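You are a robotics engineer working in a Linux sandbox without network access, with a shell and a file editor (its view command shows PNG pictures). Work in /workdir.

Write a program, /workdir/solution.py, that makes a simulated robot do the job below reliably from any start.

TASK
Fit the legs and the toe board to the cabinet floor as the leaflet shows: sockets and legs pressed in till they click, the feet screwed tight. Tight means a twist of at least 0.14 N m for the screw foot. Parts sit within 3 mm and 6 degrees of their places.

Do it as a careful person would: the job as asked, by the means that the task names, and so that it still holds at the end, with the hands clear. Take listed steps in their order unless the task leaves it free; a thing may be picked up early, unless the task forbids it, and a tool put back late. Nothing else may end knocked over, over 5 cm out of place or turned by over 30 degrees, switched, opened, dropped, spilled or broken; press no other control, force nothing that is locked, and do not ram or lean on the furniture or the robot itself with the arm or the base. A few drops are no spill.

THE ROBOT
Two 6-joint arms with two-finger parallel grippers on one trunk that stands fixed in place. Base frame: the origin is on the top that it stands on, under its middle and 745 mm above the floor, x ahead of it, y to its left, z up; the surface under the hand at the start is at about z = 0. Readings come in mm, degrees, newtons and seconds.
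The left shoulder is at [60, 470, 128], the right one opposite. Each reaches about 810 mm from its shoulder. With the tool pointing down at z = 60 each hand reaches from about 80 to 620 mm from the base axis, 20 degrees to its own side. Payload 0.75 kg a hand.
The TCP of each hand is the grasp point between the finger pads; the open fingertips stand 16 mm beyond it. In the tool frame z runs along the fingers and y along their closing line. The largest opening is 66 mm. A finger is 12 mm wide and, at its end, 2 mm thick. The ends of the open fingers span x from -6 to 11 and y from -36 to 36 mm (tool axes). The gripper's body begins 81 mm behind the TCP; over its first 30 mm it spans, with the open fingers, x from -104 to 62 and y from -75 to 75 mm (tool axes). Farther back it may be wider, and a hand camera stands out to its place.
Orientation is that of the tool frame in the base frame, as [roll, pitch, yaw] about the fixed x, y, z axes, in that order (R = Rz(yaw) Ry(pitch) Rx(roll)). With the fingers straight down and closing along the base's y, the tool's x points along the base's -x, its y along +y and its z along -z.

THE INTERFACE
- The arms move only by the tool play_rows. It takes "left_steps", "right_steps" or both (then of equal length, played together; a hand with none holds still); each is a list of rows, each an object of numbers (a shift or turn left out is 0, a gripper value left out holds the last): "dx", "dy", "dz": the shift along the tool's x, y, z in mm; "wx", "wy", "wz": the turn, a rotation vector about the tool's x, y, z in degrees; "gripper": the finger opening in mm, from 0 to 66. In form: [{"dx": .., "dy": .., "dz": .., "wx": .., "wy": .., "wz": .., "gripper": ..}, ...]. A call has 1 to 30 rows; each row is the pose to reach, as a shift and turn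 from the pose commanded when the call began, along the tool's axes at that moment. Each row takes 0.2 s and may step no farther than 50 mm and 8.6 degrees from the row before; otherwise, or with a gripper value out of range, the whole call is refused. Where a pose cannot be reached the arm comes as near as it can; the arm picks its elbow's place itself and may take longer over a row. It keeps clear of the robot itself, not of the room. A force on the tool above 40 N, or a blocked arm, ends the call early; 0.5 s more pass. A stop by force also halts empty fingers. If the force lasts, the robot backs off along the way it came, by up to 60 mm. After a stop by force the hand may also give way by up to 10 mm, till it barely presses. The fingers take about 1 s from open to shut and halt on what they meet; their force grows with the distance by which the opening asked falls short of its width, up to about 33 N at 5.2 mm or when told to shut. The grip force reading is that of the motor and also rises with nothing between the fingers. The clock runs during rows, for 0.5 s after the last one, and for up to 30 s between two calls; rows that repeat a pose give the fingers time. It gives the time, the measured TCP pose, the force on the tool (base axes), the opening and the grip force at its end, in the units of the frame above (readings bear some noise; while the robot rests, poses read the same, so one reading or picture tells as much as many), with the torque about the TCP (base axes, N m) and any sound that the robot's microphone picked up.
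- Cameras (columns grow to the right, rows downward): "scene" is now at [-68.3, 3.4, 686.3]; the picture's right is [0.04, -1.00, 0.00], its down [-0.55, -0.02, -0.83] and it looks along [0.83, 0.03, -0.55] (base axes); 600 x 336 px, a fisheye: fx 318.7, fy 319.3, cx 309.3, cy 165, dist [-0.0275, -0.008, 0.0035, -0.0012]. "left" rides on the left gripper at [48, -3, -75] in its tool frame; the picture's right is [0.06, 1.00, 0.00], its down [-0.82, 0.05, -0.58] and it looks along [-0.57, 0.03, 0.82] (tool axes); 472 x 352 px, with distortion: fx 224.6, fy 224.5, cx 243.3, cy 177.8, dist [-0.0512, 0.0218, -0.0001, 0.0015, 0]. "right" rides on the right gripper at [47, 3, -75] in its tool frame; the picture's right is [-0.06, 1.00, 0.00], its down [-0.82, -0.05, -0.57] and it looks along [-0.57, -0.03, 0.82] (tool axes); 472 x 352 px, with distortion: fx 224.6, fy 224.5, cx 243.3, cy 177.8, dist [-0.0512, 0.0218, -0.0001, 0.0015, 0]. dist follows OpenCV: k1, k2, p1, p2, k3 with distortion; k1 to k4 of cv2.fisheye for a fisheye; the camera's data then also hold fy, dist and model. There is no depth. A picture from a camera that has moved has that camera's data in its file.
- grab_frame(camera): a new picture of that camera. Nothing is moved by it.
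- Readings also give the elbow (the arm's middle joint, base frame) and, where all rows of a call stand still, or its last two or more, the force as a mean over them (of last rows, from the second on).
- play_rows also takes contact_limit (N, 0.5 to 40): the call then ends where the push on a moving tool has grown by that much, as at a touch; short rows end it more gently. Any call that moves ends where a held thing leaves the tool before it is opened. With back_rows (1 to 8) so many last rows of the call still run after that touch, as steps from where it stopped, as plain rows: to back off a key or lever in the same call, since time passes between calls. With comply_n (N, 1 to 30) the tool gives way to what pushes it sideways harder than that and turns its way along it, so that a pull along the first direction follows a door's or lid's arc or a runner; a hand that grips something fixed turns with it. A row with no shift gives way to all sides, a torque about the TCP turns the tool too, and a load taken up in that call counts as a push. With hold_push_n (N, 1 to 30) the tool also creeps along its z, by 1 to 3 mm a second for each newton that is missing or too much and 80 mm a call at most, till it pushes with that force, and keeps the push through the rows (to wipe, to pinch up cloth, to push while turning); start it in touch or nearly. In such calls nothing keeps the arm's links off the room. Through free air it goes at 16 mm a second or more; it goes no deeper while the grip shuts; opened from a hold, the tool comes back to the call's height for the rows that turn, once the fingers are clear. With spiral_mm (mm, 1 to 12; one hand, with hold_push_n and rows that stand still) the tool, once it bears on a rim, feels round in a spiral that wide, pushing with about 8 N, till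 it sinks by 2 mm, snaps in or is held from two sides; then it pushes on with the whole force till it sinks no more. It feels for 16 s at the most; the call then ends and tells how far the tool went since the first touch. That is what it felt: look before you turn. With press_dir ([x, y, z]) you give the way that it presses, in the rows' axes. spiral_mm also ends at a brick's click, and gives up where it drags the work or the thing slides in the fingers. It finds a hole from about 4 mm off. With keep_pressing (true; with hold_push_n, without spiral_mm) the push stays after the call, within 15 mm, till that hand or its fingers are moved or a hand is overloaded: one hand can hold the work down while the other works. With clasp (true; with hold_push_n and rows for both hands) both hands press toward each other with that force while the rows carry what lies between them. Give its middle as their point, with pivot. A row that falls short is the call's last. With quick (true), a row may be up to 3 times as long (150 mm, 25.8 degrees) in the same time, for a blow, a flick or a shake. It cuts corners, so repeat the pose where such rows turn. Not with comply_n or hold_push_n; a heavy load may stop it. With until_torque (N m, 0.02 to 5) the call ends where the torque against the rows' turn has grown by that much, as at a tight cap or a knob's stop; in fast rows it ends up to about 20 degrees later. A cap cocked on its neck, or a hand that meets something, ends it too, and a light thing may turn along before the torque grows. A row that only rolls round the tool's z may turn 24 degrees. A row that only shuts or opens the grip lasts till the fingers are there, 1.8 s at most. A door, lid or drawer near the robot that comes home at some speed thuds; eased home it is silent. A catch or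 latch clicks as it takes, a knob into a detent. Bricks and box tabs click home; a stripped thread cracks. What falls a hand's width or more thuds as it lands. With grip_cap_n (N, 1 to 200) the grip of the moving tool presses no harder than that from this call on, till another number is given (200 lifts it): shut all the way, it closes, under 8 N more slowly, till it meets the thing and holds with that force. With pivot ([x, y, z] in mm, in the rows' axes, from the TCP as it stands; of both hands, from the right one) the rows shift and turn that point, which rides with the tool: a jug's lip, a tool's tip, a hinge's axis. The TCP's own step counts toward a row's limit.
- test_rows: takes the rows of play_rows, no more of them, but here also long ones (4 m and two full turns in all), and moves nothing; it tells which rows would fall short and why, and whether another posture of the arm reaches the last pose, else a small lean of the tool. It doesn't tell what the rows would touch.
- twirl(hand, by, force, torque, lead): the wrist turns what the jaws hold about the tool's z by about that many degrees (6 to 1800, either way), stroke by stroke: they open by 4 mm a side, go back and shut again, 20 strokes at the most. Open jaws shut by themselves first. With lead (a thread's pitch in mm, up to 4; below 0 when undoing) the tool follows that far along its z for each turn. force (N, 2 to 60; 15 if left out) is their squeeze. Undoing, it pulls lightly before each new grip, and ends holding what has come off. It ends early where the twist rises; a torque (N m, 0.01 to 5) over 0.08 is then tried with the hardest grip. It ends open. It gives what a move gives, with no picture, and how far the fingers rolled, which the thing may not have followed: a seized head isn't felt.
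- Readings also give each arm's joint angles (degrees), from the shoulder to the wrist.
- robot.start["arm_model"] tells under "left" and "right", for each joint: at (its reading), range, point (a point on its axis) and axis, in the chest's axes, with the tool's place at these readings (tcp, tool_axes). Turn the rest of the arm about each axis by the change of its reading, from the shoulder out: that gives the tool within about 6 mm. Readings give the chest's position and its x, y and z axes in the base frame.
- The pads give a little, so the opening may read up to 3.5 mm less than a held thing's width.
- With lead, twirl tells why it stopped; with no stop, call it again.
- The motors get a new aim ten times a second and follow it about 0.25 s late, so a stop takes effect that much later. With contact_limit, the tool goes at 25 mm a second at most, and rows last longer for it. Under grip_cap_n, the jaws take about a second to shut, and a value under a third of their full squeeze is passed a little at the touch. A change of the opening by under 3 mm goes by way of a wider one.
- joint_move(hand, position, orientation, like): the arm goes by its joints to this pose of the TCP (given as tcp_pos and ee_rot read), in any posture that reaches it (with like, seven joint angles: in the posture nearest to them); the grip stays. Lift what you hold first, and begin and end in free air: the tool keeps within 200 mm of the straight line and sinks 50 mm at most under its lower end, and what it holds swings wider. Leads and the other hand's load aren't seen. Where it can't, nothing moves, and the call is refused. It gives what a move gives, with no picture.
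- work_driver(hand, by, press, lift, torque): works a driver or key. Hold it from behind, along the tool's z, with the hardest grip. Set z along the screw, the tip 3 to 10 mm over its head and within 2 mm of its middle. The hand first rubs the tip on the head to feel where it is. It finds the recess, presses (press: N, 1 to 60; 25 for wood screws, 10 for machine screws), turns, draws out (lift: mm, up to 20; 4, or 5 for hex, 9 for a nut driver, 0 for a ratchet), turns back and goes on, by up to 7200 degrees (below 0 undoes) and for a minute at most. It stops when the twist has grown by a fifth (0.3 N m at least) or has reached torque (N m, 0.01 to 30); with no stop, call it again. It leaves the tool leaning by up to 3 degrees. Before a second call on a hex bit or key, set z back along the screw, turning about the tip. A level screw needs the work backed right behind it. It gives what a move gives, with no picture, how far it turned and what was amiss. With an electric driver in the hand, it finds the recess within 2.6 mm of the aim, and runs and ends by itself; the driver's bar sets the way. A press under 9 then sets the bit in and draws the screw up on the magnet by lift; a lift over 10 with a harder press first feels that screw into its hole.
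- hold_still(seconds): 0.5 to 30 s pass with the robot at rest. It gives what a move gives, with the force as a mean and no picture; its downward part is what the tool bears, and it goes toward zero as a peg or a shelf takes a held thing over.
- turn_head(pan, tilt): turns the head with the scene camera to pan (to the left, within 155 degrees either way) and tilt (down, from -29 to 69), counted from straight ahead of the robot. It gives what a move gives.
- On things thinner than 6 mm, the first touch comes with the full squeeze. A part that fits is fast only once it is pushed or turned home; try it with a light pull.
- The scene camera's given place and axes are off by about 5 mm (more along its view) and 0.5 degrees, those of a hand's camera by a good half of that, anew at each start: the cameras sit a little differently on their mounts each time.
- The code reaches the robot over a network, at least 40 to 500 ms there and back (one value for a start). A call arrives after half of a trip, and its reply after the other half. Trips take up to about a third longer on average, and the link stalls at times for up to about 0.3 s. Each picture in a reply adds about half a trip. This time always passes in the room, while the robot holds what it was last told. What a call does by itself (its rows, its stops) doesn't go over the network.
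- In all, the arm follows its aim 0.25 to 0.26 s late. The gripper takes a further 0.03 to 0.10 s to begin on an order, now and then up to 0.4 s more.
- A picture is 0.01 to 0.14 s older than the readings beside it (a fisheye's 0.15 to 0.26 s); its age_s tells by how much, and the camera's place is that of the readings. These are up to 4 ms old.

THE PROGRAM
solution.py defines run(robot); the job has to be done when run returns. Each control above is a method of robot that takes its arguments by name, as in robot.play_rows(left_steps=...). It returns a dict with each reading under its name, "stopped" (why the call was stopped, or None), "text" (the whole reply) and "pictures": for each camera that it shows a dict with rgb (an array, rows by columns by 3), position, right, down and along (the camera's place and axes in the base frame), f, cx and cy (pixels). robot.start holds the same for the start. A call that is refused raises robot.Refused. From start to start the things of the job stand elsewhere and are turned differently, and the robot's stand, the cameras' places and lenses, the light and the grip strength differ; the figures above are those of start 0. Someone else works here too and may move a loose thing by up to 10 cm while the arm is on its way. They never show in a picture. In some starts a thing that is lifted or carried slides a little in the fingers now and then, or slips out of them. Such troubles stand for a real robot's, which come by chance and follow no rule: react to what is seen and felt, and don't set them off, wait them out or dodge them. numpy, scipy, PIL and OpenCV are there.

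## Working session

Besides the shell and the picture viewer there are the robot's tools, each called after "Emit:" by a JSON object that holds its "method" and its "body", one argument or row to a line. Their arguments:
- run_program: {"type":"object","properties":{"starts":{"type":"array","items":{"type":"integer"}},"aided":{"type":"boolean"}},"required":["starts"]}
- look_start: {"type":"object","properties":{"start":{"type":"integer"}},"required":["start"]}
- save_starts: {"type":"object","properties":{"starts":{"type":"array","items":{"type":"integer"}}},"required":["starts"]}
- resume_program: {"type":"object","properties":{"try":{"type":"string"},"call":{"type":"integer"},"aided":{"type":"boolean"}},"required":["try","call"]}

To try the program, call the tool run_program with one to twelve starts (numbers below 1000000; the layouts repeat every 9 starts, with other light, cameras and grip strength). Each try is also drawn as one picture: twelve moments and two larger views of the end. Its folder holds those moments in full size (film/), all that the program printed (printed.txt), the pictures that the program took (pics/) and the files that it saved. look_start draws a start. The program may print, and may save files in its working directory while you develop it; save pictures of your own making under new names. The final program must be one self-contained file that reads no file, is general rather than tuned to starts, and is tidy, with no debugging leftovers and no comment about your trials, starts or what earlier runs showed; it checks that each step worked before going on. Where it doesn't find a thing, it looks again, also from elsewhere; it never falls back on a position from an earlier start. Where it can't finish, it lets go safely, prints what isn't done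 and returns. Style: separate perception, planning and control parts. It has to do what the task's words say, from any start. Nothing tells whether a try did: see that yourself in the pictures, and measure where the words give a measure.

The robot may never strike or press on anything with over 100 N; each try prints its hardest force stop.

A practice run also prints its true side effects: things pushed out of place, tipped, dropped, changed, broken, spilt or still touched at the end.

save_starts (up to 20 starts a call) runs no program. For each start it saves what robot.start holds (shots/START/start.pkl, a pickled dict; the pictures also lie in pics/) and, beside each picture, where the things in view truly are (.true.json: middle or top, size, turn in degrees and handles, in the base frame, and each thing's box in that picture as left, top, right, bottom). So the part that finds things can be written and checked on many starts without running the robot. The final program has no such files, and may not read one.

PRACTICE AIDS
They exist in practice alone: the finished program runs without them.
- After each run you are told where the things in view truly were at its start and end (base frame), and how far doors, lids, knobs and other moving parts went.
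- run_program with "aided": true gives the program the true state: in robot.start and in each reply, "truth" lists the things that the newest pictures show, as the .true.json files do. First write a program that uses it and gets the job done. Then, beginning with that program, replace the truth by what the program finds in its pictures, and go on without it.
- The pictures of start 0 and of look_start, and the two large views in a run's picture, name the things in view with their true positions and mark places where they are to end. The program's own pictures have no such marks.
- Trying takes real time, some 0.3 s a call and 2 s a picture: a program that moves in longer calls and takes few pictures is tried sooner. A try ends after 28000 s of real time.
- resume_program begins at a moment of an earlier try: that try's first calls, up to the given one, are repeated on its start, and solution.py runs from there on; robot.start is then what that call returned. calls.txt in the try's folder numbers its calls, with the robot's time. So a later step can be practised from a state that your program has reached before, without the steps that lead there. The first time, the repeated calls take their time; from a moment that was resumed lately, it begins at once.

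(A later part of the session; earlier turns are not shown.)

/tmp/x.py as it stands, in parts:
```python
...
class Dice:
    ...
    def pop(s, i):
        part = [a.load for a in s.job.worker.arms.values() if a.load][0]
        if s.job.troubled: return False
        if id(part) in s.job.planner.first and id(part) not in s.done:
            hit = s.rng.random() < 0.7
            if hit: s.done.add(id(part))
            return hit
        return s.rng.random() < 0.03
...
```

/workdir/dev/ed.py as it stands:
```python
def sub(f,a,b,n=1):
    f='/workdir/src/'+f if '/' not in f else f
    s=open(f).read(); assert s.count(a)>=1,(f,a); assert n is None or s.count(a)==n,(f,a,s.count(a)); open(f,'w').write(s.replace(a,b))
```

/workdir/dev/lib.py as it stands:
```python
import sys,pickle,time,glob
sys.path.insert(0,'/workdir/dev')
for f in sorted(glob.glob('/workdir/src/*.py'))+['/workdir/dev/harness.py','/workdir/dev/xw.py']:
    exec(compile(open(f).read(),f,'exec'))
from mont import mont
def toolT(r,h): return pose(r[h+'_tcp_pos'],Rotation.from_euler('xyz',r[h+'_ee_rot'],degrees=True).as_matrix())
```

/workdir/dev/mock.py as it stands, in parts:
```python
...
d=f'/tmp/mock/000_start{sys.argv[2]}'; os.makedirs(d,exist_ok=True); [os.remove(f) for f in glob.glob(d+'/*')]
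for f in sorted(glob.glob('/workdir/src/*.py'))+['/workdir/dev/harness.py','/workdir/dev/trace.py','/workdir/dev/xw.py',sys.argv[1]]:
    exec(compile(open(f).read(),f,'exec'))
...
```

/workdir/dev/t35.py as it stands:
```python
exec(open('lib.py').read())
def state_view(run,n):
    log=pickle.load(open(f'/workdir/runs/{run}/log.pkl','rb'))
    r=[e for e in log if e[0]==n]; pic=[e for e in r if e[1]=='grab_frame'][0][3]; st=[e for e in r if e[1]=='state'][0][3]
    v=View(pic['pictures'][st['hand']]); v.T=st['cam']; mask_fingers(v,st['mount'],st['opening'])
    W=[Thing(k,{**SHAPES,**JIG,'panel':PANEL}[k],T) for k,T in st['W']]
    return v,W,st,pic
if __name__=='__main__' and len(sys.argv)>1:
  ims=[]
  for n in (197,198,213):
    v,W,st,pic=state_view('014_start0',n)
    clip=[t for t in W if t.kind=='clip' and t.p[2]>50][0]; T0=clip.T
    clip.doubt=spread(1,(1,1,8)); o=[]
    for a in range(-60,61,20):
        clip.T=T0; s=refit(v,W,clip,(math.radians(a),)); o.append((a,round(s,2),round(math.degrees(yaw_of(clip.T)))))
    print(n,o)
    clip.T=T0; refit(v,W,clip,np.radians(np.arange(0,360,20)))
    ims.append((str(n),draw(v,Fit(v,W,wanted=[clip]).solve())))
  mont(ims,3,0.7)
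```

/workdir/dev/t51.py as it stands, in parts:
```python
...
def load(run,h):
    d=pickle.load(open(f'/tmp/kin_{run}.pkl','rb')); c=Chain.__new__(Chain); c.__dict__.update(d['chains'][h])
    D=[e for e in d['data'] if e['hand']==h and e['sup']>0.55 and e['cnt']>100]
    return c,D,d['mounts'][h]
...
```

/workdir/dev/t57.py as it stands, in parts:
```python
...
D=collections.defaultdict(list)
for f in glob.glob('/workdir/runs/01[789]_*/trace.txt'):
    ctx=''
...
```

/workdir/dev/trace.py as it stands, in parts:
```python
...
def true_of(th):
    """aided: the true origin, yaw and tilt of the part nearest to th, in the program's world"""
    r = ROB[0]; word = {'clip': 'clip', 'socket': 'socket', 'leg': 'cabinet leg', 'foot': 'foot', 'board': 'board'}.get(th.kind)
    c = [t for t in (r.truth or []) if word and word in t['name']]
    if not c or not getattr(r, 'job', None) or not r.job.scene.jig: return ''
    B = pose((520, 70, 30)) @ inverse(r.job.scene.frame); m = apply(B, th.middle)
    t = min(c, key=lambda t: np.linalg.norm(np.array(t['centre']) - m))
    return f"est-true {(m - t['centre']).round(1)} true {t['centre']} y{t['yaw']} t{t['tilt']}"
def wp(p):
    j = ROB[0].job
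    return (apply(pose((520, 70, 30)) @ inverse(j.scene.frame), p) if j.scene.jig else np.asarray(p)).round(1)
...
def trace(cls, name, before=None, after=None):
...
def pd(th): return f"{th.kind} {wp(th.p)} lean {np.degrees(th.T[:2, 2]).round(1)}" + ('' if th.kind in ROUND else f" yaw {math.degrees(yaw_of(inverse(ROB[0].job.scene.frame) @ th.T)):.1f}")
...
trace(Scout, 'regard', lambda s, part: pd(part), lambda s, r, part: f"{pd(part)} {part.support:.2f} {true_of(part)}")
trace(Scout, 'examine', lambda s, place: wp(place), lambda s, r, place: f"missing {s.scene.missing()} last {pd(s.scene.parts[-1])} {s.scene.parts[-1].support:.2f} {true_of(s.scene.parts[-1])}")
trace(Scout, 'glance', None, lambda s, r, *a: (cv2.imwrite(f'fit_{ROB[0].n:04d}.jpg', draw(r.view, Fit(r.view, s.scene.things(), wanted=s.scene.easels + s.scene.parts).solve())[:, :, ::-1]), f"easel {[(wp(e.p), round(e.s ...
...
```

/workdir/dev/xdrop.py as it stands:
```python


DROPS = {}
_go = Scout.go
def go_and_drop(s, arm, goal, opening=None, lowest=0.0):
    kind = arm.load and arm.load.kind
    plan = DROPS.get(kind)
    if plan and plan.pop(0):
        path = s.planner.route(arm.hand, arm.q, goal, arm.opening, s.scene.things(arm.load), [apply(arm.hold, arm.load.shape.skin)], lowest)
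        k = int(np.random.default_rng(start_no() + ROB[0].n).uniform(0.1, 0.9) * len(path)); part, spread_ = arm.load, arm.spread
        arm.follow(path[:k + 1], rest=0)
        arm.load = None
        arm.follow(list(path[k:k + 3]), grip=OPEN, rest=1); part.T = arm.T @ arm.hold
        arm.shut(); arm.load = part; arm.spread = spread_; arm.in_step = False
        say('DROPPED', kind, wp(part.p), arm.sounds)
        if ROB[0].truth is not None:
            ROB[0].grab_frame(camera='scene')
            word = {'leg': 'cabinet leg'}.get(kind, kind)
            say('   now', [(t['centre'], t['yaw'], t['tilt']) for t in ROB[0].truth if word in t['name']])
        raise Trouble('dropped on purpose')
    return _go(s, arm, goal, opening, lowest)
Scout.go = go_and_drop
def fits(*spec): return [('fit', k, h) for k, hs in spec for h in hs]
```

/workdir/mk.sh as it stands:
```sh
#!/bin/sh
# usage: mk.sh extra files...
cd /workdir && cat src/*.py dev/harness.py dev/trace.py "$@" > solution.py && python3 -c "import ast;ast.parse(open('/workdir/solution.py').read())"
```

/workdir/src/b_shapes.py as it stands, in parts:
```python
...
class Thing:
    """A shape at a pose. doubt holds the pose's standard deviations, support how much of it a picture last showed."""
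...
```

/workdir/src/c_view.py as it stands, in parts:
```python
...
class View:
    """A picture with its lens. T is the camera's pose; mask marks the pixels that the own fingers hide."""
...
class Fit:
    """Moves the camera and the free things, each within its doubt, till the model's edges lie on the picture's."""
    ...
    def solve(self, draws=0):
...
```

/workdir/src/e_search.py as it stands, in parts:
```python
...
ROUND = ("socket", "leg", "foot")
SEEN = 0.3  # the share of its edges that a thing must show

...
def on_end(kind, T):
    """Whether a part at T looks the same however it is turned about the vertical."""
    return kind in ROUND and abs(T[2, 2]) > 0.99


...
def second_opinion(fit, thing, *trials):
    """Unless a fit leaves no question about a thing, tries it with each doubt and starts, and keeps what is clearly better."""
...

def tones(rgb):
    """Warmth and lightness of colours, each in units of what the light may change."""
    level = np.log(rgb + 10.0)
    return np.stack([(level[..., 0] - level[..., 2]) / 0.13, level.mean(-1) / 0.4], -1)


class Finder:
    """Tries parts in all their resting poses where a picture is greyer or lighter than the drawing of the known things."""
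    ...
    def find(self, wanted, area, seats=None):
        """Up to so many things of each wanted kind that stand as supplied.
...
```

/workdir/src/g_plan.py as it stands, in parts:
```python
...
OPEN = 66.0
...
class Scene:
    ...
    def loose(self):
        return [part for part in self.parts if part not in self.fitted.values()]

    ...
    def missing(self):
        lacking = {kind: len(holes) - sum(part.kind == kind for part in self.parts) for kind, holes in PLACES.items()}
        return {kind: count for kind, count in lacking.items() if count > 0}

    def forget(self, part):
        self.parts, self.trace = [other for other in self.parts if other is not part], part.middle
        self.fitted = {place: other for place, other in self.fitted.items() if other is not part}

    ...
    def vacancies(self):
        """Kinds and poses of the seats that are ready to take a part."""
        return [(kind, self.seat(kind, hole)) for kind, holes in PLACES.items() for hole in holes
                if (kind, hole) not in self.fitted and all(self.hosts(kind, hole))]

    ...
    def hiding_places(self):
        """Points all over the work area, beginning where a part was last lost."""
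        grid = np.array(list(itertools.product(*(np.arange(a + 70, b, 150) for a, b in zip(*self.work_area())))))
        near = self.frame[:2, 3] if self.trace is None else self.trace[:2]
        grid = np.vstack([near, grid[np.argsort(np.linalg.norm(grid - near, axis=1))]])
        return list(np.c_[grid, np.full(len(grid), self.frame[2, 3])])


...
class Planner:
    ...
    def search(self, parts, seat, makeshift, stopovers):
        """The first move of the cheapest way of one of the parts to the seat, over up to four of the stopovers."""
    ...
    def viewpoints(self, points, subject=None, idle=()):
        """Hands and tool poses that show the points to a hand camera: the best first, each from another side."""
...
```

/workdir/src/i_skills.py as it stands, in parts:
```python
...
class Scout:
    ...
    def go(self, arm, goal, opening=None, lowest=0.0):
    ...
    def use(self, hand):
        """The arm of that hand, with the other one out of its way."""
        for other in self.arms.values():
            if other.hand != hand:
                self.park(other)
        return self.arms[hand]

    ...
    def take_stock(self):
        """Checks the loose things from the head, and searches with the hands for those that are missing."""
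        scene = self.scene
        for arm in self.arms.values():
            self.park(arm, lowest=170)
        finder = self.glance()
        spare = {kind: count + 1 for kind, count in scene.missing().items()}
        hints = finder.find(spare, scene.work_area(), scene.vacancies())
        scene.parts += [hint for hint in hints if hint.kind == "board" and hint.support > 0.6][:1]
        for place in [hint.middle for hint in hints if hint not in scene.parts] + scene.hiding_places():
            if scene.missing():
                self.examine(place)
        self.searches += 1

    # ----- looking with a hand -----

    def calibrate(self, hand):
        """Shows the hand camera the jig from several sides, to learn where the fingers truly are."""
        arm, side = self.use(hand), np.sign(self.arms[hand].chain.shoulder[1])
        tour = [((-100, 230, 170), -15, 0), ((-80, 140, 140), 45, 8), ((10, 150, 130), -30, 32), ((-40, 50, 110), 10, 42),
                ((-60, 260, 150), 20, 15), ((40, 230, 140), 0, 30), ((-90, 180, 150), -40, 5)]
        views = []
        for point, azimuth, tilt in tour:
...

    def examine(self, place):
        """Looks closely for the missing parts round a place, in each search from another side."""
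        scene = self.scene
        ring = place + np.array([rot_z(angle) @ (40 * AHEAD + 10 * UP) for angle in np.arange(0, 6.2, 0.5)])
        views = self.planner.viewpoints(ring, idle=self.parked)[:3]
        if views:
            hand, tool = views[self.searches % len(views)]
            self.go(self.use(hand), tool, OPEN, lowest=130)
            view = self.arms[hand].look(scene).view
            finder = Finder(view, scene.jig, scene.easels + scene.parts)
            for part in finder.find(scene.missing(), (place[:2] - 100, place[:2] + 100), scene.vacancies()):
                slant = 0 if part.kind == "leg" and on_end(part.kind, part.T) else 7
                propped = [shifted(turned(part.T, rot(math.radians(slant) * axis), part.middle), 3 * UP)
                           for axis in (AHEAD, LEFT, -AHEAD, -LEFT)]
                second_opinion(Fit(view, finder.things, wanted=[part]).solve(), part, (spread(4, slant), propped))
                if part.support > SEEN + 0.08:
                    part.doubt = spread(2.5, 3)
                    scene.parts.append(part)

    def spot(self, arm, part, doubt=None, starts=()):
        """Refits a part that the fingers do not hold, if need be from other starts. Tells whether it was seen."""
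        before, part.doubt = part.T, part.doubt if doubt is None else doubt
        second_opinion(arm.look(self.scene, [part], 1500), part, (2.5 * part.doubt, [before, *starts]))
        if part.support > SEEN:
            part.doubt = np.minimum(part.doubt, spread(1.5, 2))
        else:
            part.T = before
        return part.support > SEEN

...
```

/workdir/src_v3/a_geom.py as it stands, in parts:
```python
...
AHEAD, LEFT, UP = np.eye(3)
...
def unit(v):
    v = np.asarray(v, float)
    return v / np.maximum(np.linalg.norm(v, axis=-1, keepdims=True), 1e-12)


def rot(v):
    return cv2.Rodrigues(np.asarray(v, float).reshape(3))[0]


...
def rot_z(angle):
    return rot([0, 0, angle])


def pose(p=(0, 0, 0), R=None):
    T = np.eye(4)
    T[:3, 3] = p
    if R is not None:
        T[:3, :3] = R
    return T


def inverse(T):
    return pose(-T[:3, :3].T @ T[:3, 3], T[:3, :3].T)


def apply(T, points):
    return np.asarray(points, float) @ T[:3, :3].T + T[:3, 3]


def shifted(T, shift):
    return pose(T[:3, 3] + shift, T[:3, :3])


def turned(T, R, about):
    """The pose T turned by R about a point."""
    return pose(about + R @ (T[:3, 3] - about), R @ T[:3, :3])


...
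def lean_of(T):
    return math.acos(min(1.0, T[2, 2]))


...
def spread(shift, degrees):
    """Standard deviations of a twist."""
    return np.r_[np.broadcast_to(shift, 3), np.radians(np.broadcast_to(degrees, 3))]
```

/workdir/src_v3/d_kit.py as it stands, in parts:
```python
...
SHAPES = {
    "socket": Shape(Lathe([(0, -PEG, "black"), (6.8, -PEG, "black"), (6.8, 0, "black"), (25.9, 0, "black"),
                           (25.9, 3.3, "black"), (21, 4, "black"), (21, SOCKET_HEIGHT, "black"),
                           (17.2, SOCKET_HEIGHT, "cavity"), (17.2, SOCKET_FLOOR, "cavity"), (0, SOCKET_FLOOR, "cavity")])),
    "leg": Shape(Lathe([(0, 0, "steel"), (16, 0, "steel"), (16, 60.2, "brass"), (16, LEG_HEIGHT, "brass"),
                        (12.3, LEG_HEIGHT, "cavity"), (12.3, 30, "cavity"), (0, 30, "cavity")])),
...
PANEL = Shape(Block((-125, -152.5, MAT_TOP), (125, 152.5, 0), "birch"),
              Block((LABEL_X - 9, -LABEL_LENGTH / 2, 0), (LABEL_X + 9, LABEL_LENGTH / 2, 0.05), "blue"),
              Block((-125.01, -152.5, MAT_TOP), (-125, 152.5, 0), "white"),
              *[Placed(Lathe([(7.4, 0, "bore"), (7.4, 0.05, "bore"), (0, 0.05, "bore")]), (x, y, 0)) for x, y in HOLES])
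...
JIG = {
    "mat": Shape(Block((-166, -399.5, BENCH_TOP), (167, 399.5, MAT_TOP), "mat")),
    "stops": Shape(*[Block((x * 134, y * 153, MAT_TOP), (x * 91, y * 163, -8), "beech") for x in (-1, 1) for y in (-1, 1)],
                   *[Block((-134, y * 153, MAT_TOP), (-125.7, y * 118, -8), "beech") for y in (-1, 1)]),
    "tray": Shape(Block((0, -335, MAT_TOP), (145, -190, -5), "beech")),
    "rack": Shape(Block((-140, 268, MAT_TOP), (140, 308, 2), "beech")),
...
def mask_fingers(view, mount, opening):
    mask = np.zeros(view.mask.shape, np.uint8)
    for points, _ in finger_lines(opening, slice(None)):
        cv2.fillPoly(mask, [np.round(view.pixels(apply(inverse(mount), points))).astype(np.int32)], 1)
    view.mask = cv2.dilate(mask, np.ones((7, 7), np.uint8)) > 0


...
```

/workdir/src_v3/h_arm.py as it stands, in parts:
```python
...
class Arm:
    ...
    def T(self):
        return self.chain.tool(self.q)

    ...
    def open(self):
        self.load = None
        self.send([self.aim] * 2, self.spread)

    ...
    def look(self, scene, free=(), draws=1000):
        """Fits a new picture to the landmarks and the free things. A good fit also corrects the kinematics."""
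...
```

```bash
cd /workdir/dev; export OMP_NUM_THREADS=1 OPENBLAS_NUM_THREADS=1; cat > /tmp/e.py <<'E'
import sys; sys.path.insert(0,'/workdir/dev')
from ed import sub
sub('i_skills.py','''                slant = 0 if part.kind == "leg" and on_end(part.kind, part.T) else 7
                propped = [shifted(turned(part.T, rot(math.radians(slant) * axis), part.middle), 3 * UP)
                           for axis in (AHEAD, LEFT, -AHEAD, -LEFT)]
                second_opinion(Fit(view, finder.things, wanted=[part]).solve(), part, (spread(4, slant), propped))
''','''                unsettle(view, finder.things, part)
''')
sub('e_search.py','''def tones(rgb):''','''def unsettle(view, things, part):
    """Tries whether a part that was taken to rest flat lies higher or lower, or is propped up on something."""
    fit, sight = Fit(view, things, wanted=[part]).solve(), unit(part.middle - view.T[:3, 3])
    slant = 0 if part.kind == "leg" and on_end(part.kind, part.T) else 8
    levels = [shifted(part.T, depth * sight) for depth in (-40, -30, -20, -10, 10, 20)]
    propped = [shifted(turned(part.T, rot(math.radians(share * slant) * axis), part.middle), -3 * share * sight)
               for share in (1, 2.5) for axis in (AHEAD, LEFT, -AHEAD, -LEFT)]
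    second_opinion(fit, part, (spread(4, slant / 2), levels), (spread(4, slant), propped))


def tones(rgb):''')
E
python3 /tmp/e.py; cat t47.py | head -40
```

```text
exec(open('t35.py').read().split("if __name__")[0])
ims=[]
for n,place in ((87,(392,80)),(89,(328,-34)),(91,(458,-34)),(97,(328,28)),(99,(328,-121))):
    v,W,st,pic=state_view('016_start156',n); B=pose((520,70,30))@inverse(W[0].T); p=apply(inverse(B),(*place,30))
    F=Finder(v,W[:8],W[8:]); t0=time.process_time()
    for part in F.find({'clip':1},(p[:2]-100,p[:2]+100),[]):
        o=[f'{part.support:.2f} m{F.rating("clip",part.T)}']
        T0=part.T; mid=part.middle
        for ang in (0.12,):
            part.T=T0; part.doubt=spread(4,8); part.support=0
            starts=[shifted(turned(T0,rot(ang*rot_z(a)@AHEAD),mid),3*UP) for a in np.arange(0,6.2,1.57)]
            refit(v,W,part,starts)
            o.append(f'{part.support:.2f} {apply(B,part.middle)} tilt {math.degrees(lean_of(part.T)):.0f} yaw {math.degrees(yaw_of(B@part.T)):.0f} m{np.round(F.rating("clip",part.T),2)}')
        print(n,o,time.process_time()-t0)
        f=Fit(v,W+[part],wanted=[part]).solve(); uv=v.project(part.middle); im=draw(v,f,4); u,w=(int((v.width-uv[0])*4),int((v.height-uv[1])*4)); im=np.pad(im,((400,400),(400,400),(0,0)))
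        ims.append((f'{n}',im[w+400-330:w+400+330,u+400-330:u+400+330]))
mont(ims,3,0.8)
```

```bash
cd /workdir/dev; export OMP_NUM_THREADS=1 OPENBLAS_NUM_THREADS=1; cat > t64.py <<'E'
import sys,re; A=sys.argv[1:]; sys.argv=sys.argv[:1]
exec(open('t35.py').read())
WORD={'leg':'cabinet leg'}
runs=sorted(glob.glob('/workdir/runs/'+A[0]+'*'))[int(A[1])::2]
for r in runs:
    try: log=pickle.load(open(r+'/log.pkl','rb')); L=open(r+'/trace.txt').read().split('\n')
    except Exception: continue
    pics={e[0]:e[3] for e in log if e[1]=='grab_frame'}; S={e[0]:e[3] for e in log if e[1]=='state'}; done=0
    for i,l in enumerate(L):
        m=re.search(r"find> \['(\w+) \[(.*?)\]",l)
        if not m or 'look>' not in L[i-1]: continue
        n=int(l[:4]); kind=m[1]
        if n not in pics or n not in S or not pics[n].get('pictures') or done>3: continue
        st=S[n]; v=View(pics[n]['pictures'][st['hand']]); v.T=st['cam']; mask_fingers(v,st['mount'],st['opening'])
        W=[Thing(k,{**SHAPES,**JIG,'panel':PANEL}[k],T) for k,T in st['W']]; B=pose((520,70,30))@inverse(W[0].T)
        p=apply(inverse(B),[float(x) for x in m[2].split()]); F=Finder(v,W[:8],W[8:])
        for part in F.find({kind:1},(p[:2]-70,p[:2]+70),[]):
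            def err():
                c=[t for t in pics[n].get('truth',[]) if WORD.get(kind,kind) in t['name']]
                if not c: return 'no truth'
                mid=apply(B,part.middle); t=min(c,key=lambda t:np.linalg.norm(np.array(t['centre'])-mid))
                return f"{part.support:.2f} e{(mid-t['centre']).round().astype(int).tolist()} t{math.degrees(lean_of(part.T)):.0f}/{t['tilt']}"
            a=err(); t0=time.process_time(); unsettle(v,F.things,part); done+=1
            print(r[18:],n,kind,a,'->',err(),flush=True)
E
python3 t64.py "01[67]" 0 > /tmp/a.txt & python3 t64.py "01[67]" 1; wait; cat /tmp/a.txt
```

```text
start316 117 leg 0.52 e[1, -2, -5] t0/0 -> 0.79 e[-1, 0, 1] t0/0
start316 170 leg 0.73 e[0, 1, 0] t0/0 -> 0.81 e[0, 1, 0] t0/0
start337 84 clip 0.62 e[11, -19, 0] t90/0 -> 0.63 e[11, -19, 0] t90/0
start357 44 socket 0.84 e[1, 0, -1] t0/0 -> 0.84 e[1, 0, -1] t0/0
start357 58 leg 0.22 e[11, 23, 0] t0/0 -> 0.57 e[-2, -5, 1] t0/0
start357 60 leg 0.31 e[14, 26, -18] t90/0 -> 0.39 e[9, 17, -17] t90/0
start357 71 board 0.86 e[74, 0, 0] t0/0 -> 0.86 e[74, 0, 0] t0/0
start369 156 clip 0.48 e[0, -1, 0] t25/25 -> 0.48 e[0, -1, 0] t25/25
start369 176 clip 0.17 e[-6, -1, -9] t25/0 -> 0.66 e[1, 0, 1] t2/0
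start276 258 clip 0.70 e[-1, 0, 0] t180/180 -> 0.70 e[-1, 0, 0] t180/180
start291 58 socket 0.80 e[0, 1, 0] t30/29 -> 0.80 e[0, 1, 0] t30/29
start291 85 socket 0.72 e[0, 1, 0] t30/29 -> 0.81 e[0, -1, -2] t28/29
start291 274 leg 0.37 e[7, 23, -9] t0/6 -> 0.39 e[7, 23, -9] t0/6
start291 278 leg 0.20 e[-6, 87, -9] t0/6 -> 0.39 e[-6, 77, -3] t0/6
start306 54 socket 0.82 e[0, 0, -1] t0/0 -> 0.82 e[0, 0, -1] t0/0
start306 159 socket 0.36 e[1, 2, -4] t0/7 -> 0.62 e[0, 0, 1] t4/7
start326 90 foot 0.36 e[0, 3, -8] t180/149 -> 0.55 e[0, 4, 3] t180/149
start326 107 foot 0.44 e[3, 0, -7] t55/151 -> 0.44 e[3, 0, -7] t55/151
start326 118 foot 0.25 e[-1, -4, -8] t180/151 -> 0.61 e[0, 0, 0] t155/151
start326 120 foot 0.33 e[1, 1, -8] t180/151 -> 0.41 e[4, 4, 22] t179/151
start349 50 socket 0.53 e[0, 0, 0] t102/102 -> 0.53 e[0, 0, 0] t102/102
start349 85 socket 0.72 e[0, 1, 0] t30/29 -> 0.72 e[0, 1, 0] t30/29
start349 157 socket 0.78 e[0, 1, -1] t0/0 -> 0.78 e[0, 1, -1] t0/0
start368 109 foot 0.45 e[52, -45, -59] t55/0 -> 0.57 e[31, -26, -31] t55/0
start368 210 foot 0.33 e[36, -24, 1] t55/0 -> 0.33 e[36, -24, 1] t55/0
start368 367 foot 0.84 e[0, 0, 0] t180/180 -> 0.84 e[0, 0, 0] t180/180
```

```bash
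cd /workdir/dev; export OMP_NUM_THREADS=1 OPENBLAS_NUM_THREADS=1; cat > /tmp/e.py <<'E'
import sys; sys.path.insert(0,'/workdir/dev')
from ed import sub
s=open('/workdir/src/i_skills.py').read()
def between(a,b): return s[s.index(a):s.index(b)]
sub('i_skills.py',between('        for place in [hint.middle','    # ----- looking with a hand'),'''        places = [hint.middle for hint in hints if hint not in scene.parts] + scene.hiding_places()
        queue, doubtful = [(place, self.searches) for place in places], []
        while queue and scene.missing():
            place, side = queue.pop(0)
            for part in self.examine(place, side):
                if part.support > SURE:
                    scene.admit(part)
                elif part.support > SEEN:
                    doubtful.append(part)
                    if side == self.searches:
                        queue.insert(0, (part.middle, side + 1))
        for part in sorted(doubtful, key=lambda part: -part.support):
            scene.admit(part)
        self.searches += 1

''')
sub('i_skills.py',between('    def examine(','    def spot('),'''    def examine(self, place, side):
        """Looks closely round a place, from the side with that number. Gives what looks like a missing part."""
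        scene = self.scene
        ring = place + np.array([rot_z(angle) @ (40 * AHEAD + 10 * UP) for angle in np.arange(0, 6.2, 0.5)])
        views = self.planner.viewpoints(ring, idle=self.parked)[:3]
        if not views:
            return []
        hand, tool = views[side % len(views)]
        self.go(self.use(hand), tool, OPEN, lowest=130)
        finder = Finder(self.arms[hand].look(scene).view, scene.jig, scene.easels + scene.parts)
        found = finder.find(scene.missing(), (place[:2] - 100, place[:2] + 100), scene.vacancies())
        for part in found:
            unsettle(finder.view, finder.things, part)
            part.doubt = spread(2.5, 3)
        return found

''')
sub('e_search.py','SEEN = 0.3  # the share of its edges that a thing must show','SEEN, SURE = 0.3, 0.5  # the share of its edges that a thing must show where it is expected, and anywhere else')
sub('g_plan.py','''    def forget(self, part):''','''    def admit(self, part):
        """Takes in a part that was found, if one of its kind is missing and its place is not taken."""
        if part.kind in self.missing() and all(np.linalg.norm(part.middle - other.middle) > 20 for other in self.loose()):
            self.parts.append(part)

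    def forget(self, part):''')
sub('/workdir/dev/trace.py','''trace(Scout, 'examine', lambda s, place: wp(place), lambda s, r, place: f"missing {s.scene.missing()} last {pd(s.scene.parts[-1])} {s.scene.parts[-1].support:.2f} {true_of(s.scene.parts[-1])}")''','''trace(Scout, 'examine', lambda s, place, side: f"{wp(place)} {side}", lambda s, r, place, side: ' | '.join(f"{pd(p)} z{p.T[2, 2]:.2f} {p.support:.2f} {true_of(p)}" for p in r))
trace(Scout, 'take_stock', None, lambda s, r: f"missing {s.scene.missing()} last {pd(s.scene.parts[-1])} {s.scene.parts[-1].support:.2f}")''')
E
python3 /tmp/e.py; (timeout 560 python3 mock.py /workdir/dev/x9.py 8 "{5:(150,(90,0),(30,20),1.0),9:(100,(90,0),(-30,20),2.0)}" 2>&1 | tail -12 | cut -c1-200 > /tmp/a.txt) & timeout 560 python3 mock.py /workdir/dev/x9.py 7 "{13:(150,(-7,90),(0,0),1.0)}" 2>&1 | tail -12 | cut -c1-200; wait; cat /tmp/a.txt; for n in 7 8; do grep -E "take_hold |put_down|put_in|!!|second|examine>|take_stock" /tmp/mock/000_start$n/trace.txt | cut -c1-170 | grep -A12 '!!' | head -40; done
```

```text
DROPPED clip [ 483.93 -146.24   59.36]
trouble: the right arm the held thing left the tool
done: sockets, legs, clips, feet and toe board are fitted
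cpu 100 time 1926.9000000001706 calls 811
END [('so', 475, -36, 30), ('so', 604, 175, 30), ('so', 604, -35, 30), ('so', 474, 175, 30), ('le', 605, -34, 34), ('le', 604, 175, 34), ('le', 474, 175, 34), ('le', 475, -34, 34), ('fo', 604, -35, 10
DROPPED leg [455.12 295.79  28.  ]
trouble: the left arm the held thing left the tool
done: sockets, legs, clips, feet and toe board are fitted
cpu 63 time 1897.100000000163 calls 804
END [('so', 604, -35, 30), ('so', 475, -36, 30), ('so', 604, 175, 30), ('so', 474, 175, 30), ('le', 604, -35, 34), ('le', 474, 175, 34), ('le', 475, -34, 34), ('le', 604, 175, 34), ('fo', 474, -35, 10
 231   437  !! put_in Trouble the right arm the held thing left the tool
 241   454     second opinion clip [ 483.9 -146.3   59.6] lean [ 48.1 -31.1] yaw 57.3 0.92 est-true [-0.5  0.3  0.7] true [470.0, -156.0, 57.0] y57 t90
 241   454  examine> clip [ 483.9 -146.3   59.6] lean [ 48.1 -31.1] yaw 57.3 z-0.00 0.92 est-true [-0.5  0.3  0.7] true [470.0, -156.0, 57.0] y57 t90
 241   454 take_stock> missing {} last clip [ 483.9 -146.3   59.6] lean [ 48.1 -31.1] yaw 57.3 0.92
 241   454  take_hold right cost 15.5 clip [ 483.9 -146.3   59.6] lean [ 48.1 -31.1] yaw 57.3 tilt 3 daz 20 pad [ 0. 17.  6.] op 32
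 246   462  put_down [ 405.1 -205.9   33.4] z-axis [-0.5 -0.9  0. ] tilt 3 daz -68
 254   476  take_hold right cost 10.8 clip [ 405.2 -206.1   33.4] lean [-29.  -49.4] yaw -30.3 tilt 43 daz -67 pad [ 0. 17.  6.] op 32
 260   486  put_down [ 592.  -199.    78.1] z-axis [-0. -1.  0.] tilt 40 daz -28
 268   501  take_hold right cost 5.7 clip [ 591.5 -198.8   78.1] lean [  0.4 -57.3] yaw -102.3 tilt 48 daz 64 pad [0. 0. 9.] op 62
 274   515  put_down [ 402.9 -205.7   38. ] z-axis [0. 0. 1.] tilt 42 daz -97
 283   532  take_hold right cost 1.1 clip [ 406.7 -213.    21.2] lean [ 12.1 -21. ] yaw -59.8 tilt 4 daz -87 pad [0. 0. 9.] op 62
 288   541  put_in [475. -35.  56.] tilt 24 daz -37
 299   560   take_hold left cost 3.0 foot [403. 358.  34.] lean [-0. -0.] tilt 54 daz 39 pad [0. 0. 8.] op 64
 166   319  !! put_in Trouble the left arm the held thing left the tool
 176   333  examine> leg [455.  295.9  28. ] lean [-23.6  52.2] z0.00 0.76 est-true [0.  0.6 0. ] true [441.0, 326.0, 28.0] y108 t90
 176   333 take_stock> missing {} last leg [455.  295.9  28. ] lean [-23.6  52.2] 0.76
 176   333  take_hold left cost 3.5 leg [558.9 280.   12. ] lean [0. 0.] tilt 54 daz 22 pad [ 0.  0. 45.] op 54
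 181   345  put_in [475. -35.  34.] tilt 54 daz -29
 192   366  take_hold left cost 0.7 leg [636.5 280.   12. ] lean [0. 0.] tilt 24 daz 9 pad [-0. -0. 45.] op 54
 198   380  put_in [605. 175.  34.] tilt 24 daz 9
 209   397  take_hold left cost 6.6 leg [455.  295.9  28. ] lean [-23.6  52.2] tilt 20 daz -41 pad [ 0.  0. 12.] op 54
 215   409  put_down [508.7 282.   28. ] z-axis [-1.  0.  0.] tilt 20 daz 24
 223   424  take_hold left cost 1.6 leg [509.1 281.6  28. ] lean [-57.3   0.4] tilt 30 daz 26 pad [ 0.  0. 45.] op 54
 229   435  put_in [475. 175.  34.] tilt 60 daz -123
 241   458  take_hold right cost 6.6 clip [ 454.7 -149.8   38. ] lean [-0. -0.] yaw -0.5 tilt 36 daz -20 pad [0. 0. 9.] op 62
 247   476  put_down [450.  70.  56.] z-axis [0. 0. 1.] tilt 36 daz -20
```

```bash
cd /workdir; ./mk.sh dev/xdrop.py dev/x14.py
```

```text
(no output)
```

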